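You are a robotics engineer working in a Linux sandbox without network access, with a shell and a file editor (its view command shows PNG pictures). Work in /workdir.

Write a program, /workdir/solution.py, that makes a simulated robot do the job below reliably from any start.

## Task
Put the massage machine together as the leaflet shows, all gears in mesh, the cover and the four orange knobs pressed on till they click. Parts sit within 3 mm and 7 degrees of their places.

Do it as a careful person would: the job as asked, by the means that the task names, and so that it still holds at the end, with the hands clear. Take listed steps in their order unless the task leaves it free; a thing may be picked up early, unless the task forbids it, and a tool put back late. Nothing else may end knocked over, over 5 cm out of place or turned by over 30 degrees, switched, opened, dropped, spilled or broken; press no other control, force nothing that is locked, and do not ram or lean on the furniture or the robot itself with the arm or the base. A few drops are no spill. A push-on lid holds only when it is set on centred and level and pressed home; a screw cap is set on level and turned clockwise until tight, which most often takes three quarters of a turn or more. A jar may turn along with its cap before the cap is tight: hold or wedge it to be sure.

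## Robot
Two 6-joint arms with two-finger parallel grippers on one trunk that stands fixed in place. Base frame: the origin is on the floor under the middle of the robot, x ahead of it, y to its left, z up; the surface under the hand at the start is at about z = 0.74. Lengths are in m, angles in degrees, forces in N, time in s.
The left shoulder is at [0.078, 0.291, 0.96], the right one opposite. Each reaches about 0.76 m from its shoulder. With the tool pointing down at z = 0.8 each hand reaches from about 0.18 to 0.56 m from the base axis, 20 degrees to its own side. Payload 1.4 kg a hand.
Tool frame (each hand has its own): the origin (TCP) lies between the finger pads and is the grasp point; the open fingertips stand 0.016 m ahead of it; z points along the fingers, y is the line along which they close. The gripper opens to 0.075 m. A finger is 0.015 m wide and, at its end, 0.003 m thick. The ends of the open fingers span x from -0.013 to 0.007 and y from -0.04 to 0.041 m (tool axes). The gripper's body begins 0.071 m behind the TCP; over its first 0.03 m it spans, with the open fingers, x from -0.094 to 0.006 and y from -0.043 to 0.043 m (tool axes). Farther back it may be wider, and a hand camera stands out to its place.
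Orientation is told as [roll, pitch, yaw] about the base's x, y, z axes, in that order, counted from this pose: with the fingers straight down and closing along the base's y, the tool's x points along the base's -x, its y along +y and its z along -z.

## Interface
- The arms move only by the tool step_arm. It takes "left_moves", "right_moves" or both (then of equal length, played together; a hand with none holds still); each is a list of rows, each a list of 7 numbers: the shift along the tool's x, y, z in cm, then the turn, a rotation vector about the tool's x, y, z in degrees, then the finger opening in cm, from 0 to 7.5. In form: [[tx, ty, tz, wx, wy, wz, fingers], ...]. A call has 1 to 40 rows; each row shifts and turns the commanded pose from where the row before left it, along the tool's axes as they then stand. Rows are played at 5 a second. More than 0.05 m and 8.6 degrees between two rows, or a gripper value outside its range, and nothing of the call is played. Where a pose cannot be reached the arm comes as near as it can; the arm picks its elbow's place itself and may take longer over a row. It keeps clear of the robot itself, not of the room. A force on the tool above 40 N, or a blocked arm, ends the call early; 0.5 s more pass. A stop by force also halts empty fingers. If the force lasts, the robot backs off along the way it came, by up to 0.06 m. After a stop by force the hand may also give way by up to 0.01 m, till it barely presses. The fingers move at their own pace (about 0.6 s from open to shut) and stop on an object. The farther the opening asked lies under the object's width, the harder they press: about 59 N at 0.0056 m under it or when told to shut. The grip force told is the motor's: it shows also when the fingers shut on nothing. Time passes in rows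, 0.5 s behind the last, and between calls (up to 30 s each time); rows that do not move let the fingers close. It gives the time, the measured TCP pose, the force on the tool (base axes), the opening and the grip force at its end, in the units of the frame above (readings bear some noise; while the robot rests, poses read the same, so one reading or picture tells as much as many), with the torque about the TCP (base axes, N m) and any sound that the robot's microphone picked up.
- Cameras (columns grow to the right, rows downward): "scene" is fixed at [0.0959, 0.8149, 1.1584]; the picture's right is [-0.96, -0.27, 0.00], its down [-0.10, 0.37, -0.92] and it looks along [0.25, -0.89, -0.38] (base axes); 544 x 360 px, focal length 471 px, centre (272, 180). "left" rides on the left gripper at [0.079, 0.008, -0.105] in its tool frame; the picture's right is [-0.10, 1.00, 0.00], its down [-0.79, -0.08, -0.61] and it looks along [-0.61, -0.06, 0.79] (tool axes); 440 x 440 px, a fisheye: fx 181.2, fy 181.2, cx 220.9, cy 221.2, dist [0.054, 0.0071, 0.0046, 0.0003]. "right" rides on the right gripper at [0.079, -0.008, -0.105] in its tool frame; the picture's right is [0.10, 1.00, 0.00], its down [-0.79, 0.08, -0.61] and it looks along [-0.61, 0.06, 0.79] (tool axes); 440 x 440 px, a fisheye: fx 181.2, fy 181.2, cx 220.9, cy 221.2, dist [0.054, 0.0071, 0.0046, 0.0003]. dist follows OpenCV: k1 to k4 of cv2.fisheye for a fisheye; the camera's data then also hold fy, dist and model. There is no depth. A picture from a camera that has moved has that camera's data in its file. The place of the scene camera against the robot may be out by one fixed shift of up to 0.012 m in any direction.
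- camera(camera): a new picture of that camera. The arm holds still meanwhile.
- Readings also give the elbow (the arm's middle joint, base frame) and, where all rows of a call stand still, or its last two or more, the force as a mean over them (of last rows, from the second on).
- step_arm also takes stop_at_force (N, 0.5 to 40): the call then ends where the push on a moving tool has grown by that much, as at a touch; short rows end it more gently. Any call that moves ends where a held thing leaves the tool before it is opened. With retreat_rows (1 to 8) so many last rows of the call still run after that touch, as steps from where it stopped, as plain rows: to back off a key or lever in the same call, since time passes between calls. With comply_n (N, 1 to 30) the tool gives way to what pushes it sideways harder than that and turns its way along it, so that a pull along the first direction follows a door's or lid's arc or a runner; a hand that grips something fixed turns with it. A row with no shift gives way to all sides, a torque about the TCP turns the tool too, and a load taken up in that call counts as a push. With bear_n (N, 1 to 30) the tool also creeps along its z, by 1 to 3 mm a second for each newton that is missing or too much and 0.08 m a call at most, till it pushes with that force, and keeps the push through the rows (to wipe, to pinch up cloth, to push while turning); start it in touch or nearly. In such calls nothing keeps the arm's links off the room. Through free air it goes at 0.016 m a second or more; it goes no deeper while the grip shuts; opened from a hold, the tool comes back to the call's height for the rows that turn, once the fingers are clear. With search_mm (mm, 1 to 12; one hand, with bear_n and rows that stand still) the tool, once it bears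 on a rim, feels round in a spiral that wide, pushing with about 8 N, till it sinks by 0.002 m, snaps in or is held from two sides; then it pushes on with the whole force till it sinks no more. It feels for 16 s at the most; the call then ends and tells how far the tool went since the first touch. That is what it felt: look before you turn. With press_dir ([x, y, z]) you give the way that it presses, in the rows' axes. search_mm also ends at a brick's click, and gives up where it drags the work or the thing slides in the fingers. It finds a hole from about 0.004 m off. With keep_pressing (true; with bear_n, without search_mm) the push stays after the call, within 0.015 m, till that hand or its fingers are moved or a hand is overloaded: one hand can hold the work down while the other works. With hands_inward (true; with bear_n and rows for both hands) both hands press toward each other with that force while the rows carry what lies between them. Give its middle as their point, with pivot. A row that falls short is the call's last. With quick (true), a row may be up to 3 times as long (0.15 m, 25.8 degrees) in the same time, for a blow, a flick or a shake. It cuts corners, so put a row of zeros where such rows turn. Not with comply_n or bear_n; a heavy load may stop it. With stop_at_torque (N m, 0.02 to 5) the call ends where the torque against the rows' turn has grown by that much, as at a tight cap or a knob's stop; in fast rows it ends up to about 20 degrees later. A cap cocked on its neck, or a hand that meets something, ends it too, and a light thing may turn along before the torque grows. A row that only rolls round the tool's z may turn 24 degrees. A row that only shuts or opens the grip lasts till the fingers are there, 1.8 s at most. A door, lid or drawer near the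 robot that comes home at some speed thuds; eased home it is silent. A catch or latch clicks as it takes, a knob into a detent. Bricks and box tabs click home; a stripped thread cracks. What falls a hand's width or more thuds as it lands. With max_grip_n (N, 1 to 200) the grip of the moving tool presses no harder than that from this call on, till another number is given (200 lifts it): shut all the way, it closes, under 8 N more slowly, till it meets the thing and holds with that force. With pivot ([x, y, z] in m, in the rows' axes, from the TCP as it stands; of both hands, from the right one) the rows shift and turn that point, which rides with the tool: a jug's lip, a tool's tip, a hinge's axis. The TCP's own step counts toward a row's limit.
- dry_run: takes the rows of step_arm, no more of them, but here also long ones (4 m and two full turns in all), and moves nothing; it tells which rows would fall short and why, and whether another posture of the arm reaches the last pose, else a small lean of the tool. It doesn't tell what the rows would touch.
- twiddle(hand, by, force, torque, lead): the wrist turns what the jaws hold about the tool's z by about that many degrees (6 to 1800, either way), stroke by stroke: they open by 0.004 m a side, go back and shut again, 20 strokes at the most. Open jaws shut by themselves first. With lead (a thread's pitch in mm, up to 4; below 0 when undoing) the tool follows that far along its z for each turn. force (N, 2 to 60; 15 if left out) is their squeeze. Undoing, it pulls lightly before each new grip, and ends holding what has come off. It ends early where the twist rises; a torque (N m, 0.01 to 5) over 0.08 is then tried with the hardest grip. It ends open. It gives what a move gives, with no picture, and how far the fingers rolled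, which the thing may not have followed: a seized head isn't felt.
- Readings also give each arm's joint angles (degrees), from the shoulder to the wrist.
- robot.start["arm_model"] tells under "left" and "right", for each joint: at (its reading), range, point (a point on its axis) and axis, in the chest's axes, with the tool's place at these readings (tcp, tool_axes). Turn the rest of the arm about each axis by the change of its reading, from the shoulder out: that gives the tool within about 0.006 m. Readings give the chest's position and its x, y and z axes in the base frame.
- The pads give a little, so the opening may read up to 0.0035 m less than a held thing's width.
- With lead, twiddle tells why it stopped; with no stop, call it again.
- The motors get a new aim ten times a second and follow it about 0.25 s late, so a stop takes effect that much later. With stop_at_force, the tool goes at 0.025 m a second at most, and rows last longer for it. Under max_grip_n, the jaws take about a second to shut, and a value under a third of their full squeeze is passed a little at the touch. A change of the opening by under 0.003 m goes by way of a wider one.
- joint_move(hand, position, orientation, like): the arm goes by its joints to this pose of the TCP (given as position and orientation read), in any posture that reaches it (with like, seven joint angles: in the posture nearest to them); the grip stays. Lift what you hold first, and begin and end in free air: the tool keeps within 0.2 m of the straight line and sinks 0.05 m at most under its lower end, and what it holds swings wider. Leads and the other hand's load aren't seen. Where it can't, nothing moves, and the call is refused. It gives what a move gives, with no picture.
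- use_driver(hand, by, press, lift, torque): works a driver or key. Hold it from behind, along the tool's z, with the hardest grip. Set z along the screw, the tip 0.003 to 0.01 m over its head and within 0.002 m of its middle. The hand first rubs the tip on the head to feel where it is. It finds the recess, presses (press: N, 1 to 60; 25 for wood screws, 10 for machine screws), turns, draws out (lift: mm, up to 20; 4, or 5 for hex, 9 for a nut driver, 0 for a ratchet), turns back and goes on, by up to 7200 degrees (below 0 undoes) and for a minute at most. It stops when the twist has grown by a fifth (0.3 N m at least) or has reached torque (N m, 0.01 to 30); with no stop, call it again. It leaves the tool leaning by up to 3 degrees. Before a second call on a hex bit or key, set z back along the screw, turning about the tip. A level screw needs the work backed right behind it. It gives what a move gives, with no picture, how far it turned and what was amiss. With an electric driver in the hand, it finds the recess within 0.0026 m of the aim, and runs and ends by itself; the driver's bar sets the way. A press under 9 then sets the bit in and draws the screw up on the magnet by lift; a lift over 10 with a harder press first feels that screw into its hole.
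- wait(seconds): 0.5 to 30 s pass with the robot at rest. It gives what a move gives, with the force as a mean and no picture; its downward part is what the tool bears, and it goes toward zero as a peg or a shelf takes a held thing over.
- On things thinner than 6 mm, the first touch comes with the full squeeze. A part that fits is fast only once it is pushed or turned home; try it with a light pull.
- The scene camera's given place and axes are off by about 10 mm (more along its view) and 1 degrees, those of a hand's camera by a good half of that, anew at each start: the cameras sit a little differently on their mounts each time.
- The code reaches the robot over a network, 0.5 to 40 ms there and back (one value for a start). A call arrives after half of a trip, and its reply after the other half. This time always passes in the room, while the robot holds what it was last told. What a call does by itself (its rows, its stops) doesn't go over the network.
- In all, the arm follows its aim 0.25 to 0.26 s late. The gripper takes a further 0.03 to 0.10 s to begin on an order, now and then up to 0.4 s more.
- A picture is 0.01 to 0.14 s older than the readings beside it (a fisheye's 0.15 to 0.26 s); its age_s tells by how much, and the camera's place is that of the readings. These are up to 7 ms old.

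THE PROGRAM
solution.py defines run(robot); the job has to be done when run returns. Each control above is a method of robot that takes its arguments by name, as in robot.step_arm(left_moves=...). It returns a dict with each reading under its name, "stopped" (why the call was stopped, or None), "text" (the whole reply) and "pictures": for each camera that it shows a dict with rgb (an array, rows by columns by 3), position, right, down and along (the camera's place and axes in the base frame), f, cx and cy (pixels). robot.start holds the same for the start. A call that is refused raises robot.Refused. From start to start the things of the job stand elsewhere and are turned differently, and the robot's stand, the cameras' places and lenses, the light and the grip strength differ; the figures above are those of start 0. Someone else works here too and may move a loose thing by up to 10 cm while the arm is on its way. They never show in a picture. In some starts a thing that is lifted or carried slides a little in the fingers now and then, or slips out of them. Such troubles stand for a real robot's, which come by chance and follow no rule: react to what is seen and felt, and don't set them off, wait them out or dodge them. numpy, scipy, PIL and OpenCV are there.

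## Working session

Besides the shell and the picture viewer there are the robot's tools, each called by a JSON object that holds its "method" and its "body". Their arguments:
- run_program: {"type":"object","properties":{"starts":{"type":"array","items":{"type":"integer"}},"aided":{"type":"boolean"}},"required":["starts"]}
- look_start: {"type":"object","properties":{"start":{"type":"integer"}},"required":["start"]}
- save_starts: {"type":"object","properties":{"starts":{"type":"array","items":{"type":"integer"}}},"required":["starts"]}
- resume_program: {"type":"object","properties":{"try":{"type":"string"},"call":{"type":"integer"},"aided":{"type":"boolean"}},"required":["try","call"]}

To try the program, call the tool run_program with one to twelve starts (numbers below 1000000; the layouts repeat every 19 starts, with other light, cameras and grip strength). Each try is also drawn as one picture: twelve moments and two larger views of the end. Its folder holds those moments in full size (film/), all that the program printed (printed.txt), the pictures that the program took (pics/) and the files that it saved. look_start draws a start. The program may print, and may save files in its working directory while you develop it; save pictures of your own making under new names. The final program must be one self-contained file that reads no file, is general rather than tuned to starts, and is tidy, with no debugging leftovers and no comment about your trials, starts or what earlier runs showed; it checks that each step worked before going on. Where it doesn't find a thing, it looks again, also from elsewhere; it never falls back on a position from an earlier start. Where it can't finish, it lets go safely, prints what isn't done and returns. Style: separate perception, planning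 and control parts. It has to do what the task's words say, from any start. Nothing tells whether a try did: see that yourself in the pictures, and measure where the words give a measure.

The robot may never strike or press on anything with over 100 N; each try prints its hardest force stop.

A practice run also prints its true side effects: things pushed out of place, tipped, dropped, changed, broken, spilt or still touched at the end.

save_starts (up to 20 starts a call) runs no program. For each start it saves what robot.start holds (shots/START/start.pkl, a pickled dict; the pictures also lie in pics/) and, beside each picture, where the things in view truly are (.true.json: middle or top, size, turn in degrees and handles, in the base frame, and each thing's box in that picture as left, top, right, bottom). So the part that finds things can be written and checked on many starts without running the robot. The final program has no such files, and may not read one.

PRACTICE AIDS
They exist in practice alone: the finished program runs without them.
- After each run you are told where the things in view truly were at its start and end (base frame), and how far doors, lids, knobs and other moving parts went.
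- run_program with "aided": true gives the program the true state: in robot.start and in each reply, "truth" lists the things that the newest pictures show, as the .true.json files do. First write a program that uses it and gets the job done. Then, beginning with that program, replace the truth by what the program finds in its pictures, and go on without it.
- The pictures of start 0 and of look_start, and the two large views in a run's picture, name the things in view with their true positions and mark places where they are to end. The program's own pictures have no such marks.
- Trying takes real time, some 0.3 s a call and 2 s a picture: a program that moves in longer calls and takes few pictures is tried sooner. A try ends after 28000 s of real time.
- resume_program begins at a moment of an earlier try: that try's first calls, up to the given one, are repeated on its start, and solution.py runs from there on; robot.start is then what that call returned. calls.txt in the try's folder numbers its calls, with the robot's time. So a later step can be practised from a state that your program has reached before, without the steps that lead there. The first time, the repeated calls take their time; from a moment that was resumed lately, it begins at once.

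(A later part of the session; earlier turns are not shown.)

```bash
cd /workdir && cat src/25_solids.py src/30_shapes.py src/35_finding.py
```

```text
# ----------------------------------------------------------------------------
# Perception: solids made of upright prisms, and which of their edges show
# ----------------------------------------------------------------------------
def circle(radius, centre=(0, 0), count=32):
    return arc(centre, radius, 0, count, STEP)[0][:, :2]


def oblong(a, b, radius=0.0, pieces=(8, 8)):
    """Outline of a rectangle with half sides a and b and round corners."""
    outline = []
    for turn, (u, v) in enumerate(((a, b), (b, a), (a, b), (b, a))):
        side = np.linspace((u, radius - v), (u, v - radius), pieces[turn % 2], endpoint=False)
        if radius:
            angles = np.linspace(0, np.pi / 2, 4 if radius > 3 else 1, endpoint=False)
            side = np.vstack([side, (u - radius, v - radius) + radius * np.c_[np.cos(angles), np.sin(angles)]])
        outline.append(side @ rot_z(turn * np.pi / 2)[:2, :2].T)
    return np.vstack(outline)


def cog(teeth, root, tip, foot, crest):
    """Outline of a gear with a tooth on the x axis; foot and crest are the tooth's half widths."""
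    flank = np.linspace((np.sqrt(root ** 2 - foot ** 2), -foot), (tip, -crest), 3)
    tooth = np.vstack([flank, flank[::-1] * (1, -1)])
    return np.vstack([tooth @ rot_z(2 * np.pi * k / teeth)[:2, :2].T for k in range(teeth)])


class Prism:
    """`look` is how its outline looks against other things, `crease` how it looks against its own solid."""

    def __init__(self, outline, low, high, look=STEP, crease=STEP, sides=True):
        self.outline, self.low, self.high = outline, low, high
        self.look, self.crease, self.sides = look, crease, sides

    def at(self, z, outline=None):
        outline = self.outline if outline is None else outline
        return np.c_[outline, np.full(len(outline), z)]

    def edges(self, eye):
        """Points, tangents, whether each is turned to the eye, and whether it is part of the prism's outline."""
        ahead = np.roll(self.outline, -1, 0)
        middles, tangents = (self.outline + ahead) / 2, self.at(0, unit(ahead - self.outline))
        turned = facing((self.at(self.low, middles), tangents), eye)
        flips = np.sign(np.roll(turned, 1)) - np.sign(turned)
        always = np.ones(len(middles), bool)
        rows = [(self.at(self.high, middles), tangents, always, turned < 0.05),
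                (self.at(self.low, middles), tangents, turned > 0.08, always)]
        if self.sides:
            upright = np.outer(np.where(flips > 0, 1, -1), (0, 0, 1))
            steep = np.hypot(*eye[:2]) > 0.15 * eye[2]
            rows += [(self.at(self.low + u * (self.high - self.low)), upright, (flips != 0) & steep, always)
                     for u in (0.2, 0.4, 0.6, 0.8)]
        return join(rows)


class Solid:
    """A part's shape. Called with the eye's place, it gives the edges that show from there."""

    CELL = 0.25

    def __init__(self, *prisms, marks=()):
        self.prisms, self.marks = prisms, marks
        self.height = max(p.high for p in prisms)
        self.radius = max(np.linalg.norm(p.outline, axis=1).max() for p in prisms)
        self.half = int(self.radius / self.CELL) + 3
        self.relief = np.full((2 * self.half + 1,) * 2, -1.0, np.float32)
        for p in sorted(prisms, key=lambda p: p.high):
            corners = np.rint((p.outline / self.CELL + self.half) * 16).astype(np.int32)
            cv2.fillPoly(self.relief, [corners], float(p.high), shift=4)
        self.relief = cv2.erode(self.relief, np.ones((3, 3)))

    def _blocked(self, points, towards, steps):
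        path = points[:, None] + steps[:, None] * towards[:, None]
        cells = np.clip(np.rint(path[..., :2] / self.CELL).astype(int) + self.half, 0, 2 * self.half)
        return ((self.relief[cells[..., 1], cells[..., 0]] > path[..., 2]) & (path[..., 2] > 0)).any(1)

    def all_edges(self, eye):
        rows, steps = [], np.geomspace(0.8, 1.6 * self.height, 24)
        for prism in self.prisms:
            points, tangents, turned, outer = prism.edges(eye)
            view = unit(eye - points)
            outward = unit(np.cross(tangents, view) + 1e-9)
            free = outer & ~self._blocked(points + 0.6 * outward, -view, steps)
            kinds = np.where(free, prism.look, prism.crease)
            rows.append((points, tangents, kinds, turned & (kinds != NONE)))
        rows += [(*mark, np.ones(len(mark[0]), bool)) for mark in self.marks]
        points, tangents, kinds, shown = join(rows)
        shown[shown] = ~self._blocked(points[shown], unit(eye - points[shown]), steps)
        return points, tangents, kinds, shown

    def __call__(self, eye):
        *curve, shown = self.all_edges(eye)
        return only(curve, shown)

    def hulls(self):
        return [np.vstack([p.at(p.low), p.at(p.high)]) for p in self.prisms]


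class Ball(Solid):
    """A ball with a flat foot."""

    def __init__(self, radius, centre, look):
        levels = centre + radius * np.array([0.45, 0.75, 0.92, 1.0])
        super().__init__(*[Prism(circle(radius * u, count=16), 0, z) for u, z in zip((1, 0.89, 0.66, 0.39), levels)])
        self.centre, self.look = np.array([0, 0, centre]), look

    def all_edges(self, eye):
        distance = np.linalg.norm(eye - self.centre)
        view = unit(eye - self.centre)
        u = unit(np.cross((0.6, 0.8, 0), view))
        axes = np.array([u, np.cross(view, u), view])
        points, tangents, kinds = arc((0, 0), self.radius * np.sqrt(1 - (self.radius / distance) ** 2),
                                      self.radius ** 2 / distance, 60, self.look)
        points = points @ axes + self.centre
        return points, tangents @ axes, kinds, points[:, 2] > 0.3
# ----------------------------------------------------------------------------
# Perception: the shapes of the fingers and of the machine's parts
# ----------------------------------------------------------------------------
FINGER = np.array([(5.5, 0, 16), (5.5, 2.85, 16), (4.7, 7.1, -6.3), (6.4, 14.3, -29.3), (6.9, 23.2, -52.3),
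                   (6.9, 26, -62), (-20, 26, -62), (-60, 2.5, -62), (-51.8, 2.46, -35.3),
                   (-22.7, 0.33, -3.3), (-5.9, 0, 16)])
MOTOR_RING = (-15.1, 27.8)
POSTS = (-60.15, -15.05, 15.05, 60.15)


def nominal_mount(hand):
    along = unit(np.array([-0.61, -0.0612 * SIDE[hand], 0.79]))
    right = np.array([-0.1 * SIDE[hand], 0.995, 0])
    right = unit(right - along * (right @ along))
    return pose(np.c_[right, np.cross(along, right), along], (79, 8 * SIDE[hand], -105.2))


def gripper_outlines(opening):
    """Polygons in the tool's axes that cover the gripper in its own camera's picture."""
    outlines = [np.array([(7, -44, -60), (7, 44, -60), (-12, 50, -110), (-12, 34, -200),
                          (-12, -34, -200), (-12, -50, -110)], float)]
    for s in (1, -1):
        finger = (FINGER + (0, opening / 2, 0)) * (1, s, 1)
        outlines += [finger, np.vstack([finger[:6], (6.9, s * (opening / 2 + 1), -62)])]
    return outlines


def fingers_shape(opening):
    edges = (((5.5, 3.15, 14), (4.7, 7.1, -6.3), 7), ((4.7, 7.6, -8.3), (6.4, 14.3, -29.3), 8),
             ((6.4, 14.3, -29.3), (6.9, 23.2, -52.3), 10), ((5.5, 0.5, 16), (5.5, 1.1, 16), 3),
             ((-4.9, 0, 16), (3.5, 0, 16), 3), ((-22.7, 0.33, -3.3), (-6.9, 0, 15), 8),
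             ((-51.8, 2.46, -35.3), (-22.7, 0.33, -3.3), 10))
    points, tangents, kinds = join([line(a, b, n, LIGHT) for a, b, n in edges])
    points = points + (0, opening / 2, 0)
    both = join([(points, tangents, kinds), (points * (1, -1, 1), tangents * (-1, 1, -1), kinds)])
    return lambda eye: both


def seen_over_rim(points, eye):
    at_rim = points + (50 - points[:, 2:]) / (eye[2] - points[:, 2:]) * (eye - points)
    return (np.abs(at_rim[:, 0]) < 105) & (np.abs(at_rim[:, 1]) < 70)


def housing_shape():
    outer, inner = rounded(109.2, 74.45, 14.4, 50, COOL), rounded(106.7, 71.95, 11.9, 50, DARK)
    foot = rounded(107.6, 72.85, 14.4, 0.4, COOL, 6.5)
    fittings = [arc(MOTOR_RING, 17.95, 18.05, 36, RIDGE), line((-39.7, -27.8, 8.3), (-37.95, 11.9, 8.3), 12, VALLEY),
                line((39.6, -27.8, 8.3), (36, 17.9, 8.3), 14, VALLEY), line((34, 20.5, 8.3), (7.9, 29, 8.3), 10, VALLEY)]
    for s in (1, -1):
        fittings += [line((s * 27.9, -31.8, 18.2), (s * 27.9, -53.7, 18.2), 10, RIDGE),
                     line((s * 14, -29.8, 18.2), (s * 26, -29.8, 18.2), 6, RIDGE),
                     line((s * 14, -55.7, 18.2), (s * 26, -55.7, 18.2), 6, RIDGE)]
    fittings = join(fittings)

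    def shape(eye):
        return join([only(outer, facing(outer, eye) < -0.02), inner, only(foot, facing(foot, eye) > 0.05),
                     only(fittings, seen_over_rim(fittings[0], eye))])
    return shape


def closed_shape(discs):
    """The housing with its cover on, and with discs at these places."""
    lid, foot = rounded(110, 75, 14.3, 53.3, COOL, 4), rounded(107.6, 72.85, 14.4, 0.4, COOL, 6.5)
    handle = Solid(Prism(oblong(10.5, 49.6, 1.6, (20, 4)), 53.3, 68))

    def shape(eye):
        edges = join([only(lid, facing(lid, eye) < -0.02), only(foot, facing(foot, eye) > 0.1), handle(eye)])
        for disc in discs:
            x, y, z = disc[:3, 3]
            for level in (z, z + 6):
                passed = edges[0] + np.maximum(level - edges[0][:, 2:], 0) / (eye[2] - edges[0][:, 2:]) * (eye - edges[0])
                edges = only(edges, np.hypot(passed[:, 0] - x, passed[:, 1] - y) > 45)
        for disc in discs:
            top, low = (arc(disc[:2, 3], 42.6, disc[2, 3] + z, 56, DARK) for z in (6, 0))
            edges = join([edges, only(top, facing(top, eye) < 0), only(low, facing(low, eye) > 0.05)])
        return edges
    return shape
# ----------------------------------------------------------------------------
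# Perception: finding the loose parts and the leaflet
# ----------------------------------------------------------------------------
MAP_CELL = 2.0


class TopView:
    """A picture redrawn on a level grid of points, in logarithms of colour."""

    def __init__(self, picture, points):
        pixels, steepness = picture.pixels(points), picture.steepness(points)
        self.shown = (picture.shows(pixels) & (steepness > 0.4)).astype(np.float32)
        self.weight = cv2.blur(self.shown, (11, 11)) ** 2 * steepness ** 4
        self.colour = np.log(np.maximum(picture.sample(pixels), 0) + 8)
        self.grey = self.colour.mean(-1)

    def ring_mean(self, values, inner, outer, waves=0):
        """Mean of the values on a ring round each cell, or the size of a wave that runs round the ring."""
        steps = np.arange(-np.ceil(outer / MAP_CELL), np.ceil(outer / MAP_CELL) + 1) * MAP_CELL
        offsets = steps + 1j * steps[:, None]
        ring = ((np.abs(offsets) >= inner) & (np.abs(offsets) <= outer)) * np.exp(1j * waves * np.angle(offsets))

        def total(image, kernel):
            return cv2.filter2D(image.astype(np.float32), -1, kernel, borderType=cv2.BORDER_CONSTANT)

        covered = np.maximum(total(self.shown, np.abs(ring)), 0.6 * np.abs(ring).sum())
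        mean = total(values * self.shown, ring.real) / covered
        return np.hypot(mean, total(values * self.shown, ring.imag) / covered) if waves else mean


def by_colour(red, blue, width, inner, outer, gain=1):
    def spot(view):
        tint = view.colour[..., ::2] - view.colour[..., 1:2]
        alike = np.exp(-0.5 * ((tint - (red, blue)) ** 2).sum(-1) / width ** 2)
        return gain * (view.ring_mean(alike, 0, inner) - view.ring_mean(alike, outer, outer + 6))
    return spot


def by_darkness(view):
    blurred = cv2.GaussianBlur(view.grey, (0, 0), 1)
    darker = np.clip((cv2.dilate(blurred * view.shown, np.ones((41, 41))) - view.grey - 0.35) / 0.4, 0, 1)
    tint = np.abs(view.colour[..., 0] - view.colour[..., 2])
    return view.ring_mean(darker * (tint < 0.35), 12, 40) - view.ring_mean(darker, 48, 54)


def by_teeth(view):
    fine = np.clip(view.grey - cv2.GaussianBlur(view.grey, (0, 0), 2), -0.12, 0.12)
    return 65 * view.ring_mean(fine, 27, 32, 24)


class Kind:
    """A sort of part. It looks the same after a turn by `period`; `spot` marks it in a top view at `level`.

    Its turn is sought in `turns` steps over `span`, and then in `copies` steps over the whole period.
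    Against the table it looks smaller than its solid by the share `shrink`.
    """

    def __init__(self, name, count, solid, period, level, spot, shrink, turns, span=None, copies=1):
        self.name, self.count, self.solid, self.period = name, count, solid, period * DEG
        self.level, self.spot, self.shrink = level, spot, shrink
        self.turns = np.arange(turns) * (span or period) * DEG / turns
        self.copies = np.arange(copies) * self.period / copies
        self.passes = WIDE if turns > 6 else NARROW

    def fit(self, picture, place, spread, size_doubt=0.04, passes=NARROW):
        """Fits the shape near a place in the base frame; `size_doubt` tells how well its size gives its distance."""
        ray = np.r_[apply(inv(place), picture.pose[:3, 3]) - (0, 0, self.level), 0, 0, 0]
        prior, doubt = inv(picture.pose) @ place @ nudge(-self.shrink * ray), covariance(spread)
        loose = doubt + np.outer(ray, ray) * size_doubt ** 2
        fit = fit_edges(picture, prior, self.solid, loose, passes)
        fit.place = place @ nudge(doubt @ np.linalg.solve(loose, change(prior, fit.seen)))
        return fit

    def seek(self, picture, place):
        """Fits the shape in any turn, near a place on the table."""
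        for moves, passes in (([pose(rot_z(a)) for a in self.turns], self.passes),
                              ([shift(*at) for at in ((0, 0), *circle(9, count=6))], self.passes),
                              ([pose(rot_z(a)) for a in self.copies], NARROW)):
            fits = [self.fit(picture, upright(place) @ move, ON_TABLE, passes=passes) for move in moves]
            fit = max(fits, key=lambda f: f.score)
            place = fit.place
        return fit


BATTERY = Kind("battery", 1, Solid(Prism(oblong(25.6, 10.6, 0, (10, 22)), 0.3, 33.6, COOL)),
               180, 20, by_colour(-0.44, 0.5, 0.2, 28, 44, 2), 0.016, 12)
MOTOR = Kind("motor", 1, Solid(Prism(circle(16, count=48), 0, 18.5),
                               Prism(cog(10, 10, 14.4, 2.1, 0.95), 19, 29, WARM, sides=False),
                               Prism(circle(7, count=24), 29, 39.7, WARM)),
             36, 27, by_colour(0.3, -1.1, 0.33, 8, 24), 0.032, 3)
IDLER = Kind("idler", 2, Solid(Prism(cog(12, 12.6, 17, 2.1, 1.3), 0, 8, RED, sides=False),
                               Prism(circle(8.1, count=24), 8, 20, RED)),
             30, 10, by_colour(0.95, -0.13, 0.28, 11, 24), 0.023, 3)
DRIVE = Kind("drive gear", 2, Solid(Prism(cog(24, 27.7, 32, 2.1, 1.4), 0, 8, LIGHT, LIGHT, sides=False),
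                                    Prism(circle(11.1), 8, 32), Prism(oblong(6.1, 6.1, 0, (5, 5)), 32, 42)),
             90, 8, by_teeth, 0.025, 3, span=15, copies=6)
COVER = Kind("cover", 1, Solid(Prism(oblong(110, 75, 14.3, (24, 36)), 6.3, 9.6),
                               Prism(oblong(10.5, 49.6, 1.6, (24, 6)), 9.6, 24.3),
                               marks=[arc((s * 60.15, 0), 12.3, 9.6, 28, STEP) for s in (1, -1)]),
             180, 9, None, 0.006, 1)
DISC = Kind("disc", 2, Solid(Prism(circle(43.1, count=80), 0, 6, DARK), Prism(circle(11.25), 6, 21.7, DARK),
                             *[Prism(circle(4, (s * 29, 0), 12), 6, 15, STEP, LIGHT) for s in (1, -1)]),
            180, 6, by_darkness, 0.017, 1, copies=18)
KNOB = Kind("knob", 4, Ball(14.3, 12.5, RED), 360, 13, by_colour(0.5, -0.52, 0.17, 10, 22), 0.018, 1)
KINDS = (BATTERY, MOTOR, IDLER, DRIVE, COVER, DISC, KNOB)
ON_TABLE = (8, 8, 1.5, 0.008, 0.008, 0.3)


def upright(place):
    return flat(place[0, 3], place[1, 3], yaw_of(place))


def find_parts(pictures, kind, low, high, count):
    """Places of parts of this kind on the table between two corners, the surest first."""
    if kind is COVER:
        for picture in pictures[::-1]:
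            for guess in box_places(picture, TABLE + kind.level, 4):
                fit = fit_edges(picture, inv(picture.pose) @ flat(*guess), kind.solid, ON_TABLE, WIDEST)
                if fit.share(least=200) > 0.6:
                    return [upright(picture.pose @ fit.seen)]
        return []
    axes = [np.arange(a - kind.solid.radius - 15, b + kind.solid.radius + 15, MAP_CELL) for a, b in zip(low, high)]
    points = np.stack(np.meshgrid(*axes, TABLE + kind.level), -1)[:, :, 0]
    views = [TopView(picture, points) for picture in pictures]
    marks = sum(view.weight * np.maximum(kind.spot(view), 0) for view in views)
    marks = cv2.GaussianBlur(marks / (sum(view.weight for view in views) + 0.1), (0, 0), 1)
    inside = ((points[..., :2] > low) & (points[..., :2] < high)).all(-1)
    peaks = np.argwhere((marks == cv2.dilate(marks, np.ones((13, 13)))) & (marks > 0.2) & inside)
    found = []
    for r, c in sorted(peaks, key=lambda cell: -marks[tuple(cell)])[:count + 3]:
        nearest = np.argsort([-view.weight[r, c] for view in views])[:2]
        fits = [kind.seek(pictures[i], flat(*points[r, c, :2])) for i in nearest]
        fit = max(fits, key=lambda f: f.share(least=40))
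        sureness = fit.share(least=40) * np.sqrt(marks[r, c])
        if sureness > 0.3 and fit.share(least=40) > 0.35:
            found.append((sureness, upright(fit.place)))
    return [place for _, place in sorted(found, key=lambda f: -f[0])[:count]]


def box_places(picture, z, count):
    """Places at which the picture shows a rectangle of the housing's size at this height."""
    cell, found = 4.0, []
    grid = np.stack(np.meshgrid(*[np.arange(-130, 131) * cell] * 2), -1)
    for yaw in np.radians(np.arange(-90, 90, 6)):
        points = np.concatenate([grid @ rot_z(yaw)[:2, :2].T + (420, -60), np.full(grid.shape[:2] + (1,), z)], -1)
        pixels = picture.pixels(points)
        shown = cv2.erode(picture.shows(pixels).astype(np.uint8), np.ones((3, 3)))
        image = np.log(np.maximum(picture.sample(pixels), 0) + 15)
        dx, dy = (np.linalg.norm(cv2.Sobel(image, cv2.CV_32F, *d), axis=-1) for d in ((1, 0), (0, 1)))
        ends = cv2.dilate(cv2.blur(np.clip(dx - 2 * dy, 0, 0.6) * shown, (1, 29)), np.ones((1, 7)))
        sides = cv2.dilate(cv2.blur(np.clip(dy - 2 * dx, 0, 0.6) * shown, (47, 1)), np.ones((7, 1)))
        score = sum(np.sqrt(np.abs(np.roll(ends, s * 27, 1))) + np.sqrt(np.abs(np.roll(sides, s * 18, 0)))
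                    for s in (1, -1))
        for r, c in np.argwhere((score == cv2.dilate(score, np.ones((15, 15)))) & (score > 0.8)):
            found.append((score[r, c], *points[r, c, :2], yaw))
    places = []
    for _, x, y, yaw in sorted(found, reverse=True):
        if len(places) < count and all(np.hypot(x - a, y - b) > 20 or abs(wrap(yaw - c, np.pi)) > 0.15
                                       for a, b, c in places):
            places.append((x, y, yaw))
    return places


def leaflet_points(foot, across, up):
    """Points on the leaflet's sloping face."""
    across, up = np.broadcast_arrays(across, up)
    return apply(foot, np.stack([up * np.cos(60 * DEG), across, up * np.sin(60 * DEG)], -1))


def find_leaflet(pictures):
    """Pose of the middle of the leaflet's foot: there its print looks the same from all sides."""
    across = np.arange(-440, 441, 5.0)

    def agreement(x, yaw):
        points = leaflet_points(flat(x, 0, yaw), across, np.arange(15, 240, 5.0)[:, None])
        prints, shown = [], []
        for picture in pictures:
            pixels = picture.pixels(points)
            grey = np.log(np.maximum(picture.sample(pixels), 0).mean(-1) + 15)
            shown.append(picture.shows(pixels))
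            detail = cv2.GaussianBlur(grey, (0, 0), 1) - cv2.GaussianBlur(grey, (0, 0), 4)
            prints.append(np.clip(detail, -0.15, 0.15) * shown[-1])
        shared = (np.sum(prints, 0) ** 2 - np.sum(np.square(prints), 0)) / np.maximum(np.sum(shown, 0), 3) ** 2
        windows = np.convolve(np.sqrt(np.maximum(shared.mean(0), 0)), np.ones(81), "same")
        return windows.max(), x, yaw, across[windows.argmax()]

    best = max(agreement(x, yaw) for x in np.arange(480, 800, 20) for yaw in (-8 * DEG, 0, 8 * DEG))
    for step in (10, 5):
        best = max(agreement(best[1] + i * step, best[2] + j * step * 0.4 * DEG) for i in (-1, 0, 1) for j in (-1, 0, 1))
    return flat(best[1], 0, best[2]) @ shift(y=best[3] + 10)


def find_platform(pictures):
    """Pose of the front of the robot's platform, from its outline against what lies below."""
    def contrast(x, yaw):
        front, total = flat(x, 0, yaw, 0), 0
        for picture in pictures:
            z = PLATFORM[int(picture.pose[0, 3] < x)]
            points = apply(front, [[(side, y, z) for y in range(-400, 401, 10)] for side in (-1.5, 1.5)])
            pixels = picture.pixels(points)
            grey = np.log(np.maximum(picture.sample(pixels), 0).mean(-1) + 15)
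            total += (np.clip(grey[1] - grey[0], -0.3, 0.3) * picture.shows(pixels).all(0)).sum()
        return total, x, yaw

    _, x, yaw = max(contrast(x, yaw) for x in np.arange(140, 186, 1.5) for yaw in np.radians(np.arange(-2, 2.1, 0.5)))
    return flat(x, 0, yaw, 0)
```

```bash
cd /workdir && cat src/40_calibration.py src/45_scene.py
```

```text
# ----------------------------------------------------------------------------
# Perception: where the hands truly are, learnt from pictures of the housing
# ----------------------------------------------------------------------------
SLACK = np.radians([0.145, 0.055, 0.03, 0.047, 0.056, 0.05])  # half the play in each joint's gear


class Calibration:
    """Kalman filter over both arms' reading errors and the housing's place on the table."""

    OFFSET, BASE, MOUNT, SAG, PLAY, DRIFT = (slice(6 * i, 6 * i + 6) for i in range(6))
    ARM_MEAN = np.r_[np.radians([0, 0.6, -0.4, 0, 0, 0]), 0, 0, -2.6, 0, -1.05 * DEG, 0, 0.55, [0] * 5,
                     np.radians([0, 0.042, 0.05, 0.475, 2.2, 0]), -SLACK, [0] * 6]
    ARM_SPREAD = np.r_[np.radians([1, 0.5, 0.5, 2.7, 2.3, 2.7]), 12, 4, 2, np.radians([0.35, 0.3, 0.2]),
                       0.3, 0.3, 0.5, [0.3 * DEG] * 3, np.radians([1e-4, 0.015, 0.05, 0.15, 0.3, 1e-4]),
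                       [0.03 * DEG] * 6, [0.7] * 3, [0.09 * DEG] * 3]
    ARM = {"left": slice(0, 36), "right": slice(36, 72)}
    HOUSING = slice(72, 75)

    def __init__(self):
        self.state = np.r_[self.ARM_MEAN, self.ARM_MEAN, 400, 0, 0]
        self.doubt = np.diag(np.r_[self.ARM_SPREAD, self.ARM_SPREAD, 1, 1, 1] ** 2)
        self.mounts = {hand: nominal_mount(hand) for hand in SIDE}

    @property
    def housing(self):
        return flat(*self.state[self.HOUSING])

    def set_housing(self, place, spread=(50, 50, 0.3)):
        self.state[self.HOUSING] = place[0, 3], place[1, 3], yaw_of(place)
        self.doubt[self.HOUSING, :] = self.doubt[:, self.HOUSING] = 0
        self.loosen_housing(spread)

    def loosen_housing(self, spread):
        self.doubt[self.HOUSING, self.HOUSING] += np.diag(np.square(spread))

    def travelled(self, hand, distance):
        """What a picture told about the small unexplained error fades as the arm moves on."""
        keep = np.exp(-(distance + 5) / 80)
        drift = np.arange(72)[self.ARM[hand]][self.DRIFT]
        self.state[drift] *= keep
        self.doubt[drift, :] *= keep
        self.doubt[:, drift] *= keep
        self.doubt[drift, drift] += (1 - keep ** 2) * self.ARM_SPREAD[self.DRIFT] ** 2

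    def tool(self, hand, q, play=0.0, state=None):
        """True tool pose for read joint angles; `play` tells on which side each joint's slack lies."""
        x = (self.state if state is None else state)[self.ARM[hand]]
        bent = q + x[self.OFFSET] + x[self.SAG] * gravity_torques(links(hand, q)) + x[self.PLAY] * play
        shoulder = shift(60, 300 * SIDE[hand], 900)
        flange = shoulder @ nudge(x[self.BASE]) @ inv(shoulder) @ forward(hand, bent)
        return flange @ nudge(x[self.DRIFT] - (0, 0, 2.9, 0, 0, 0))

    def mount(self, hand, state=None):
        x = (self.state if state is None else state)[self.ARM[hand]]
        return nudge(x[self.MOUNT]) @ self.mounts[hand]

    def camera(self, hand, q, play, state=None):
        return self.tool(hand, q, play, state) @ self.mount(hand, state)

    def joints(self, hand, tool, rounds=4):
        """Readings at which the tool truly has this pose, or None."""
        offset = self.state[self.ARM[hand]][self.OFFSET]
        aim = tool
        for _ in range(rounds):
            q = inverse(hand, aim)
            if q is None:
                return None
            q = q - offset
            aim = aim @ inv(self.tool(hand, q)) @ tool
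        return q

    def _view(self, hand, q, play, state):
        """The housing's pose in the camera's axes, and its derivative by the state."""
        def seen(x):
            return inv(self.camera(hand, q, play, x)) @ flat(*x[self.HOUSING])

        here, jacobian = seen(state), np.zeros((6, 75))
        for i in np.r_[self.ARM[hand], self.HOUSING]:
            jacobian[:, i] = change(here, seen(state + 1e-5 * (np.arange(75) == i))) / 1e-5
        return here, jacobian

    def expect(self, hand, q, play):
        seen, jacobian = self._view(hand, q, play, self.state)
        return seen, jacobian @ self.doubt @ jacobian.T

    def learn(self, hand, q, play, fit):
        state = self.state
        for _ in range(5):
            seen, jacobian = self._view(hand, q, play, state)
            doubt = np.linalg.solve(np.eye(75) + self.doubt @ jacobian.T @ fit.info @ jacobian, self.doubt)
            miss = change(seen, fit.seen) + jacobian @ (state - self.state)
            before, state = state, self.state + doubt @ jacobian.T @ (fit.pull + fit.info @ miss)
            if np.abs(jacobian @ (state - before) * (1, 1, 1, 200, 200, 200)).max() < 3:
                break
        self.state, self.doubt = state, (doubt + doubt.T) / 2


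def find_mount(picture, hand, opening):
    """The camera's place on the gripper, from the outline of the fingers."""
    prior = inv(nominal_mount(hand))
    along = nominal_mount(hand)[:3, 2]
    guesses = [prior @ pose(at=along * d + aside) for d in (-12, -6, 0, 6, 12)
               for aside in ((0, 0, 0), (0, 5, 0), (0, -5, 0), (4, 0, 3), (-4, 0, -3))]
    fit = best_fit(picture, guesses, fingers_shape(opening), [6] * 3 + [0.006] * 3, prior=prior)
    return inv(fit.seen), fit.score
# ----------------------------------------------------------------------------
# Perception: what is known of the scene, and what a picture adds to it
# ----------------------------------------------------------------------------
HOUSING_SHAPE = housing_shape()
HOUSING_BOX = Prism(oblong(110, 75, 14.5, (2, 2)), 0, 50)
TABLE_LOW, TABLE_HIGH = np.array([140, -560]), np.array([790, 560])


class Part:
    """`place` is in the base frame while the part is loose, the tool's while held, the housing's once mounted."""

    def __init__(self, kind, place):
        self.kind, self.place = kind, place
        self.sure = True  # whether it has been seen since it was gripped

    def hulls(self, frame=np.eye(4)):
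        return [apply(frame @ self.place, hull) for hull in self.kind.solid.hulls()]


class Scene:
    def __init__(self):
        self.calibration = Calibration()
        self.machine_found = False
        self.leaflet = self.platform = None
        self.loose, self.mounted = [], []
        self.footing = []  # spots known to be on the table

    @property
    def housing(self):
        return self.calibration.housing

    @property
    def cover(self):
        return next((part for part in self.mounted if part.kind is COVER), None)

    def machine_shape(self):
        return closed_shape([part.place for part in self.mounted if part.kind is DISC]) if self.cover else HOUSING_SHAPE

    def machine_height(self):
        return max([HOUSING_BOX.high] + [part.place[2, 3] + part.kind.solid.height for part in self.mounted])

    def mounted_hulls(self, kinds=KINDS):
        return [hull for part in self.mounted if part.kind in kinds for hull in part.hulls(self.housing)]

    def foreseen(self, seats, kept):
        """The scene as it will be when these seats are filled, with loose parts of one kind kept."""
        future, kinds = copy.copy(self), {seat.kind for seat in seats} - {kept}
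        future.mounted = self.mounted + [Part(seat.kind, seat.drawn) for seat in seats]
        future.loose = [part for part in self.loose if part.kind not in kinds]
        return future

    def track_machine(self, picture, arm):
        """Fits the machine near where it is expected, and learns from it where the hand truly is.

        Returns whether enough of it was seen to be sure of its place.
        """
        seen, doubt = self.calibration.expect(arm.hand, arm.q, arm.play)
        if not self.machine_found or picture.steepness(self.housing[:3, 3]) < 0.45:
            return False
        clear = picture.without(self.mounted_hulls([KNOB] if self.cover else KINDS))
        fit = fit_edges(clear, seen, self.machine_shape(), 4 * doubt, WIDEST)
        miss = change(seen, fit.seen)
        moved = miss @ np.linalg.solve(doubt + np.linalg.pinv(fit.info), miss) > 30
        sure = fit.both_ways(35) > 0.37 and fit.share(least=90) > 0.45
        if sure and moved:
            self.calibration.loosen_housing((5, 5, 0.03))
        if sure or (fit.share(least=50) > 0.55 and not moved):
            self.calibration.learn(arm.hand, arm.q, arm.play, fit)
        return sure

    def search_machine(self, picture, arm):
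        """Seeks the machine all over the picture."""
        guesses = [flat(x, y, yaw + turn) for x, y, yaw in box_places(picture, TABLE + 51, 10) for turn in (0, np.pi)]
        if self.mounted:
            guesses = [g for g in guesses if np.cos(yaw_of(g) - yaw_of(self.housing)) > 0]
        spread = (30, 30, 3, 0.01, 0.01, 0.1) if self.mounted else (30, 30, 30, 0.1, 0.1, 0.1)
        fits = [fit_edges(picture, inv(picture.pose) @ g, self.machine_shape(), spread, WIDEST) for g in guesses]
        fits = [f for f in fits if f.share(least=200) > 0.5 and f.both_ways(45) > 0.37
                and (self.mounted or f.share(RIDGE, VALLEY) > 0.35)]
        if not fits:
            return False
        fit = max(fits, key=lambda f: f.share(least=200) + f.share(RIDGE, VALLEY))
        self.calibration.set_housing(picture.pose @ fit.seen)
        self.calibration.learn(arm.hand, arm.q, arm.play, fit)
        self.machine_found = True
        return True

    def table_only(self, picture):
        """The picture without the machine, the leaflet and the platform."""
        box = apply(self.housing, np.vstack([HOUSING_BOX.at(0), HOUSING_BOX.at(54)]))
        face = leaflet_points(self.leaflet, np.linspace(-215, 215, 12), np.linspace(3, 310, 8)[:, None])
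        return picture.without([box, face.reshape(-1, 3)] + self.mounted_hulls()).without_platform(self.platform)

    def missing(self, kind):
        return kind.count - sum(part.kind is kind for part in self.mounted + self.loose)

    def take_stock(self, pictures):
        """Finds all that stands on the table anew."""
        if self.leaflet is None:
            self.leaflet, self.platform = find_leaflet(pictures), find_platform(pictures)
        pictures, self.loose = [self.table_only(picture) for picture in pictures], []
        for kind in KINDS:
            if self.missing(kind):
                places = find_parts(pictures, kind, TABLE_LOW, TABLE_HIGH, self.missing(kind))
                self.loose += [Part(kind, place) for place in places]
        self.footing += [point[:2] for part in self.loose for point in np.vstack(part.hulls())]

    def see_loose(self, picture, part, turn_known):
        """Fits a loose part where it is expected. Returns whether it is there."""
        picture, kind, place = self.table_only(picture), part.kind, upright(part.place)
        if turn_known:
            fits = [kind.fit(picture, place @ shift(*at), (4, 4, 1, 0.006, 0.006, 0.05))
                    for at in ((0, 0), *circle(5, count=4))]
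            fit = max(fits, key=lambda f: f.share(least=40))
        else:
            fit = kind.seek(picture, place)
        if fit.share(least=40) < 0.45:
            return False
        place = kind.fit(picture, upright(fit.place), (6, 6, 1.3, 0.004, 0.004, 0.05), 0.012).place
        part.place = upright(place) @ shift(z=place[2, 3] - TABLE)
        return True

    def hides(self, picture, part):
        """Whether the platform or the machine covers much of a loose part."""
        pixels = picture.pixels(np.vstack(part.hulls()))
        return self.table_only(picture).shows(pixels).sum() < 0.6 * picture.shows(pixels).sum()

    def seek_loose(self, picture, part):
        """Seeks a part that is no longer in its place round about it."""
        at = part.place[:2, 3]
        others = [other.place[:2, 3] for other in self.loose if other is not part]
        for place in find_parts([self.table_only(picture)], part.kind, at - 130, at + 130, part.kind.count):
            if all(np.linalg.norm(place[:2, 3] - other) > 25 for other in others):
                part.place = place
                return True
        return False

    def see_gripped(self, picture, arm):
        """Finds how a part that has not been lifted yet lies in the shut fingers."""
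        part = arm.load
        part.place[1, 3] -= apply(part.place, (0, 0, part.kind.level))[1]
        fit = part.kind.fit(picture, arm.tool @ part.place, (2, 2, 0.7, 0.01, 0.01, 0.1), 0.02)
        part.sure = fit.share(least=25) > 0.35 and not self.hides(picture, Part(part.kind, fit.place))
        if part.sure:
            part.place = inv(arm.tool) @ fit.place
        return part.sure

    def see_held(self, picture, arm):
        """Follows a part that may have slid down or tipped in the fingers. Returns whether it was seen."""
        part = arm.load
        doubt = doubt_at(inv(part.place), (0.4, 0.3, 0.2, 0.004, 0.02, 0.01)) + covariance((0, 0, 3, 0, 0, 0))
        if not part.sure:
            doubt += covariance((2, 2, 0, 0, 0, 0.1))
        fits = [part.kind.fit(picture, shift(z=-slid) @ arm.tool @ part.place, doubt, 0.04 if part.sure else 0.015)
                for slid in (0, 5, 10)]
        fit = max(fits, key=lambda f: f.share(least=25) + 0.05 * (f is fits[0]))
        if fit.share(least=25) > 0.35:
            part.place, part.sure = inv(arm.tool) @ fit.place, True
        return fit.share(least=25) > 0.35

    def see_in_seat(self, picture, kind, goal):
        """Place in the housing of a part that stands at or straight over its goal, or None."""
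        fits = [kind.fit(picture, self.housing @ shift(z=z) @ goal, (0.6, 0.6, 3, 0.01, 0.01, 0.08)) for z in (0, 5, 10)]
        fit = max(fits, key=lambda f: f.share(least=25))
        return inv(self.housing) @ fit.place if fit.share(least=25) > 0.3 else None
```

```bash
cd /workdir && cat src/50_planning.py
```

```text
# ----------------------------------------------------------------------------
# Planning: where each part belongs, how to hold it and which way to go
# ----------------------------------------------------------------------------
POISE = 15  # the open hand takes a last look this high over its grasp


class Grip:
    """A way to hold a kind of part.

    `width` lies between the fingers, which come down wider by `spare`; `tip` is the fingertips' height
    over the part's foot, and `yaws` are the hand's turns against the part. A hand that comes down
    turned on by `skew` turns the part that far as it shuts. The part's axis lies `back` of the fingertips'.
    """

    def __init__(self, width, tip, yaws=range(0, 360, 15), spare=20, skew=0, back=0):
        self.width, self.tip, self.yaws, self.skew, self.back = width, tip, np.radians(yaws), skew * DEG, back
        self.wide, self.ajar = width + spare, width + 7
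        self.cost = 10 * abs(self.skew) + back / 2

    def fits(self, opening):
        """Whether the reading of the shut fingers, whose pads give a little, tells of this hold."""
        return abs(opening + 1 - self.width) < 3

    def tool(self, yaw, lean):
        """The tool's pose in the part's axes."""
        return tool_pose((0, 0, self.tip + 5.5 * abs(np.sin(lean))), yaw, lean) @ shift(self.back, 0, -16)


GRIPS = {BATTERY: [Grip(22, 17, (0, 180)), Grip(52, 17, (90, 270)),
                   *[Grip(22, 17, (0, 180), 36, skew) for skew in (-35, -20, 20, 35)]],
         MOTOR: [Grip(14, 31, spare=9.5)], IDLER: [Grip(16, 10, spare=9.5)], DRIVE: [Grip(22, 13)],
         COVER: [Grip(21, 12, (90, 270))], KNOB: [Grip(28.6, 5.5), Grip(28.6, 9.5, back=3)],
         DISC: [Grip(22.5, 8.5, [a + b for a in (0, 180) for b in range(-45, 46, 15)])]}
DEPTH = {BATTERY: 11.5, MOTOR: 11.5, IDLER: 12, DRIVE: 12, COVER: 7, DISC: 10, KNOB: 9}  # from first touch to home
TEETH = {MOTOR: 10, IDLER: 12, DRIVE: 24}
LEANS = np.radians([0, 10, 20, 30, 40, 50, -4, -8, -16, -24])


class Seat:
    """A part's place in the housing as the leaflet shows it; `mate` is the seat that it meshes with or sits on."""

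    def __init__(self, kind, x, y, z, yaw=0.0, mate=None):
        self.kind, self.drawn, self.mate = kind, flat(x, y, yaw * DEG, z), mate
        self.part = None

    def goal(self):
        """The place, adapted to how the mate truly sits."""
        if self.mate is None or self.mate.part is None:
            return self.drawn
        mate, yaw = self.mate.part.place, yaw_of(self.drawn)
        if self.kind is KNOB:
            return mate @ inv(self.mate.drawn) @ self.drawn
        if self.kind is DISC:
            return self.drawn @ pose(rot_z(wrap(yaw_of(mate) - yaw, DRIVE.period)))
        own, other = TEETH[self.kind], TEETH[self.mate.kind]
        way = np.arctan2(*(self.drawn - self.mate.drawn)[1::-1, 3])
        meshed = way + np.pi + (np.pi - other * (yaw_of(mate) - way)) / own
        return self.drawn @ pose(rot_z(wrap(meshed - yaw, 2 * np.pi / own)))


def alike(kind, place):
    """The place in all turns in which a part looks the same."""
    step = 15 * DEG if kind is KNOB else kind.period
    return [place @ pose(rot_z(k * step)) for k in range(round(2 * np.pi / step))]


def leaflet_steps():
    """The seats in the leaflet's order; those of one step may be filled in any order."""
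    motor = Seat(MOTOR, *MOTOR_RING, 6.6, 18)
    idler = Seat(IDLER, POSTS[1], 0, 27.2, 15, motor)
    idlers = [idler, Seat(IDLER, POSTS[2], 0, 27.2, 0, idler)]
    drives = [Seat(DRIVE, POSTS[0], 0, 27.2, 0, idlers[0]), Seat(DRIVE, POSTS[3], 0, 27.2, 7.5, idlers[1])]
    discs = [Seat(DISC, POSTS[0], 0, 58.2, 0, drives[0]), Seat(DISC, POSTS[3], 0, 58.2, 97.5, drives[1])]
    knobs = [Seat(KNOB, *apply(disc.drawn, (x, 0, 6.3)), mate=disc) for disc in discs for x in (-29, 29)]
    return [[Seat(BATTERY, 0, -42.75, 6.6)], [motor], idlers[:1], idlers[1:], drives, [Seat(COVER, 0, 0, 43.7)],
            discs, knobs]


def hand_points(opening):
    """Points on the gripper, its camera and the wrist, in the tool's axes."""
    edges = np.linspace(FINGER, np.roll(FINGER, -1, 0), 8, endpoint=False).reshape(-1, 3)
    thick = np.interp(edges[:, 2], (-62, -52, -29, -6, 16), (26, 23, 14.3, 7.1, 2.9))
    finger = np.vstack([edges * (1, 0, 1), np.c_[edges[:, 0], thick * np.clip(1 + edges[:, 0] / 80, 0, 1), edges[:, 2]]])
    points = [(finger + (0, opening / 2, 0)) * (1, s, 1) for s in (1, -1)]
    points += [Prism(oblong(50, 45, 0, (6, 6)) - (44, 0), 0, 0).at(z) for z in (-66, -100)]
    points += [Prism(oblong(25, 85, 0, (8, 3)) - (40, 0), 0, 0).at(z) for z in (-105, -135)]
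    points += [Prism(circle(45, (-44, 0), 12), 0, 0).at(z) for z in (-135, -170, -210)]
    points += [[(x, y, z) for x, z in ((88, -97), (68, -112), (106, -117), (86, -133)) for y in (-22, 0, 22)]]
    return np.vstack(points + [np.linspace((0, 0, -115), (70, 0, -105), 6)])


class Relief:
    """Heights of all that a hand must keep clear of, grown by several margins."""

    CELL, CORNER = 2.0, np.array([40, -720])
    MARGINS, COSTS = (2, 4, 8, 16), (np.inf, 3, 1, 0.3)

    def __init__(self, scene, but=None):
        heights = np.zeros((720, 450), np.float32)
        inner = oblong(106, 71, 11, (2, 2))[::-1]
        wall = np.vstack([HOUSING_BOX.outline, HOUSING_BOX.outline[:1], inner, inner[:1]])
        tops = [Prism(wall, 0, 0).at(50)] + [Prism(circle(6, (x, 0), 8), 0, 0).at(39) for x in POSTS]
        tops = [apply(scene.housing, top) for top in tops]
        for parts, frame in ((scene.loose, np.eye(4)), (scene.mounted, scene.housing)):
            tops += [apply(frame @ part.place, prism.at(prism.high))
                     for part in parts if part is not but for prism in part.kind.solid.prisms]
        tops += [Prism(circle(62, shoulder_of(hand)[:2]), 0, 0).at(TABLE + 400) for hand in SIDE]
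        for up in np.arange(0, 310, 5):
            strip = leaflet_points(scene.leaflet, np.array([-220, 220]), up + 5) - scene.leaflet[:3, 0] * 6
            tops.append(np.vstack([strip, strip[::-1] + scene.leaflet[:3, 0] * 60]))
        for top in sorted(tops, key=lambda top: top[0, 2]):
            corners = np.rint((top[:, :2] - self.CORNER) / self.CELL * 16).astype(np.int32)
            cv2.fillPoly(heights, [corners], float(top[0, 2] - TABLE), shift=4)
        heights[:, 0] = 400
        self.to_platform, self.grown = inv(scene.platform), []
        for margin in self.MARGINS:
            size = 2 * int(margin / self.CELL) + 1
            grown = cv2.dilate(heights, cv2.getStructuringElement(cv2.MORPH_ELLIPSE, (size, size)))
            self.grown.append(grown + np.where(grown > 0, margin / 2, 1))

    def crowding(self, points):
        cells = np.clip(np.rint((points[:, :2] - self.CORNER) / self.CELL).astype(int), 0, (449, 719))
        ahead, _, z = apply(self.to_platform, points).T
        gap = np.hypot(np.maximum(ahead, 0), z - np.clip(z, *PLATFORM)).min()
        return next((cost for margin, cost, grown in zip(self.MARGINS, self.COSTS, self.grown)
                     if gap < margin or (z - TABLE < grown[cells[:, 1], cells[:, 0]]).any()), 0)


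class Plan:
    """A hand's way of taking a part to a seat, or first to one of some `stops` on the table."""

    def __init__(self, cost, part, hand, grip, yaw, lean):
        self.cost, self.part, self.hand, self.grip, self.lean = cost, part, hand, grip, lean
        self.heading = yaw_of(part.place) + yaw + grip.skew
        self.seat = self.stops = self.origin = None

    def is_like(self, other):
        return self.hand == other.hand and self.grip is other.grip and abs(wrap(self.heading - other.heading)) < 20 * DEG

    def held(self):
        """The part's place in the tool's axes, with the hand's heading kept as far as the grip allows."""
        yaw = self.heading - self.grip.skew - yaw_of(self.part.place)
        return inv(self.grip.tool(min(self.grip.yaws, key=lambda allowed: abs(wrap(allowed - yaw))), self.lean))

    def grasp(self):
        """The tool's pose for the part's latest place."""
        return self.part.place @ pose(rot_z(self.grip.skew)) @ inv(self.held())


class Planner:
    def __init__(self, scene):
        self.scene, self.calibration = scene, scene.calibration

    def room(self, hand, tool):
        return joint_room(self.calibration.joints(hand, tool, 3))

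    def pose_cost(self, hand, tool, points, relief, rise=35):
        """How awkward it is to come down to this pose."""
        cost = relief.crowding(apply(tool, points))
        if cost == np.inf:
            return cost
        room = self.room(hand, tool)
        if room > 3 * DEG:
            room = min(room, self.room(hand, shift(z=rise) @ tool))
        return cost + max(0, 3 - room / (7 * DEG)) if room > 3 * DEG else np.inf

    def plans(self, part, goals, lean_cost):
        """All ways of carrying a part to one of these goals in the base frame, the best first."""
        relief, plans = Relief(self.scene, part), []
        unturned = flat(*goals[0][:2, 3], 0, goals[0][2, 3])
        for grip, hand, lean in itertools.product(GRIPS[part.kind], SIDE, LEANS):
            wide, ajar = hand_points(grip.wide), hand_points(grip.ajar)

            @functools.cache
            def put_cost(step):
                return self.pose_cost(hand, unturned @ grip.tool(step * 5 * DEG, lean), ajar, relief)

            for yaw in grip.yaws:
                cost = self.pose_cost(hand, part.place @ grip.tool(yaw + grip.skew, lean), wide, relief)
                if cost < np.inf:
                    cost += min(put_cost(round(wrap(yaw_of(goal) + yaw) / (5 * DEG))) for goal in goals)
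                    cost += lean_cost * lean ** 2 + (lean < 0) + grip.cost
                    plans.append(Plan(cost, part, hand, grip, yaw, lean))
        return sorted((plan for plan in plans if plan.cost < np.inf), key=lambda plan: plan.cost)

    def can_take(self, part):
        relief, grip = Relief(self.scene, part), GRIPS[part.kind][0]
        points = hand_points(grip.wide)
        return any(self.pose_cost(hand, part.place @ grip.tool(yaw, lean), points, relief) < 3
                   for lean, hand, yaw in itertools.product(LEANS, SIDE, grip.yaws))

    def to_seat(self, part, seat):
        plans = self.plans(part, alike(part.kind, self.scene.housing @ seat.goal()), 10)
        for plan in plans:
            plan.seat = seat
        return plans

    def free_spots(self, part):
        """Places on the table, amid those where things have stood, with room round them."""
        relief = Relief(self.scene, part)
        hull = cv2.convexHull(np.float32(self.scene.footing))
        grid = [np.array(at) for at in itertools.product(range(200, 660, 12), range(-400, 400, 12))
                if cv2.pointPolygonTest(hull, at, True) > 0.5 * part.kind.solid.radius]
        for room in (14, 4):
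            ring = np.vstack([circle(r, count=40) for r in np.linspace(0, part.kind.solid.radius + room, 6)])
            spots = [at for at in grid if relief.crowding(np.c_[ring + at, np.full(len(ring), TABLE + 2)]) <= 1]
            if len(spots) > 20:
                break
        return spots

    def via_table(self, part, seat, later):
        """Ways of first setting the part down where the `later` planner can take it on to the seat."""
        ends = part.place[:3, 3], (self.scene.housing @ seat.drawn)[:3, 3]
        shoulders = [min(map(shoulder_of, SIDE), key=lambda s: np.linalg.norm(s - end))[:2] for end in ends]

        def stretch(spot):
            return max(abs(np.linalg.norm(spot - shoulder) - 420) for shoulder in shoulders)

        options, tried, place = [], [], part.place
        for spot in sorted(self.free_spots(part), key=stretch):
            if len(tried) == 6 or any(np.linalg.norm(spot - other) < 45 for other in tried):
                continue
            tried.append(spot)
            for turn in np.arange(0, part.kind.period, 45 * DEG)[:1 if part.kind is KNOB else 4]:
                part.place = stop = flat(*spot, yaw_of(self.scene.housing @ seat.drawn) + turn)
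                onward = later.to_seat(part, seat)
                part.place = place
                for plan in self.plans(part, alike(part.kind, stop), 1.5)[:5] if onward else []:
                    plan.cost, plan.seat, plan.stops = plan.cost + onward[0].cost + 2, seat, alike(part.kind, stop)
                    options.append(plan)
        return options

    def ranked(self, part, seat):
        plans = self.to_seat(part, seat)
        if not plans or plans[0].cost > 4:
            plans += self.via_table(part, seat, self)
        return sorted(plans, key=lambda plan: plan.cost)

    def best_turn(self, hand, grip, held, goals):
        """Of goals in the base frame that look alike, the index of the one best reached with a part held so."""
        relief, points = Relief(self.scene), hand_points(grip.ajar)
        costs = []
        for goal in goals:
            tool = goal @ inv(held)
            cost = self.pose_cost(hand, tool, points, relief)
            costs.append(cost + (0.3 * self.calibration.joints(hand, tool)[5] ** 2 if cost < np.inf else 0))
        return int(np.argmin(costs)) if min(costs) < np.inf else None

    def outline(self, plan):
        """The main poses of a plan, the low ones a little too low and too near the robot."""
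        grasp, held = plan.grasp(), plan.held()
        goals = plan.stops or alike(plan.part.kind, self.scene.housing @ plan.seat.goal())
        put = goals[self.best_turn(plan.hand, plan.grip, held, goals) or 0] @ inv(held)
        poses = []
        for low in (grasp, put):
            high = self.within_reach(plan.hand, shift(z=60) @ low)
            poses += [high, shift(-7, 0, -8) @ low, high]
        return poses

    def viewpoint(self, plan):
        """A pose over the part from which the camera sees it past the platform."""
        tool = shift(z=plan.part.kind.solid.height + 22) @ plan.grasp()
        eye = apply(inv(self.scene.platform) @ tool, nominal_mount(plan.hand)[:3, 3])
        tool = self.within_reach(plan.hand, shift(x=max(0, 10 - eye[0])) @ tool)
        relief, points = Relief(self.scene), hand_points(plan.grip.wide)
        rise = next((z for z in range(0, 80, 10) if relief.crowding(apply(shift(z=z) @ tool, points)) < 1), 0)
        return self.within_reach(plan.hand, shift(z=rise) @ tool)

    def release_opening(self, arm, grip):
        relief = Relief(self.scene)
        openings = np.linspace(grip.wide, grip.ajar, 4)
        return min(openings, key=lambda width: max(1, relief.crowding(apply(arm.tool, hand_points(width)))))

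    def within_reach(self, hand, tool, radius=700):
        """The pose, drawn toward the shoulder as far as is needed."""
        away = (tool[:3, 3] - shoulder_of(hand)) * (1, 1, 0)
        distance = np.linalg.norm(away)
        for new in np.arange(min(distance, radius), 100, -5):
            drawn = pose(at=away * (new / distance - 1)) @ tool
            if self.room(hand, drawn) > 3 * DEG:
                return drawn
        return tool

    def route(self, arm, target):
        """Poses to pass on the way to a target: up, across and down."""
        points = hand_points(max(arm.opening, arm.asked_opening))
        if arm.load:
            points = np.vstack([points] + arm.load.hulls())
        relief, start, best = Relief(self.scene), arm.tool, (np.inf, None)
        for height, radius in itertools.product((45, 75, 105, 140, 190), (700, 440, 360)):
            ends = [shift(z=max(0, TABLE + height - apply(tool, points)[:, 2].min())) @ tool for tool in (start, target)]
            way = [self.within_reach(arm.hand, end, r) for end, r in zip(np.repeat(ends, 2, 0), (700, radius, radius, 700))]
            stations = [self.calibration.joints(arm.hand, tool) for tool in way]
            if min(joint_room(q) for q in stations) < 0:
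                continue
            passed = np.vstack([np.linspace(a, b, 3 + int(np.abs(b - a).max() / (2.5 * DEG)))
                                for a, b in zip(stations, stations[1:])])
            crowding = relief.crowding(np.vstack([apply(self.calibration.tool(arm.hand, q), points) for q in passed]))
            if best[1] is None or crowding < best[0]:
                best = (crowding, way)
            if crowding == 0:
                break
        return (best[1] or []) + [target]
```

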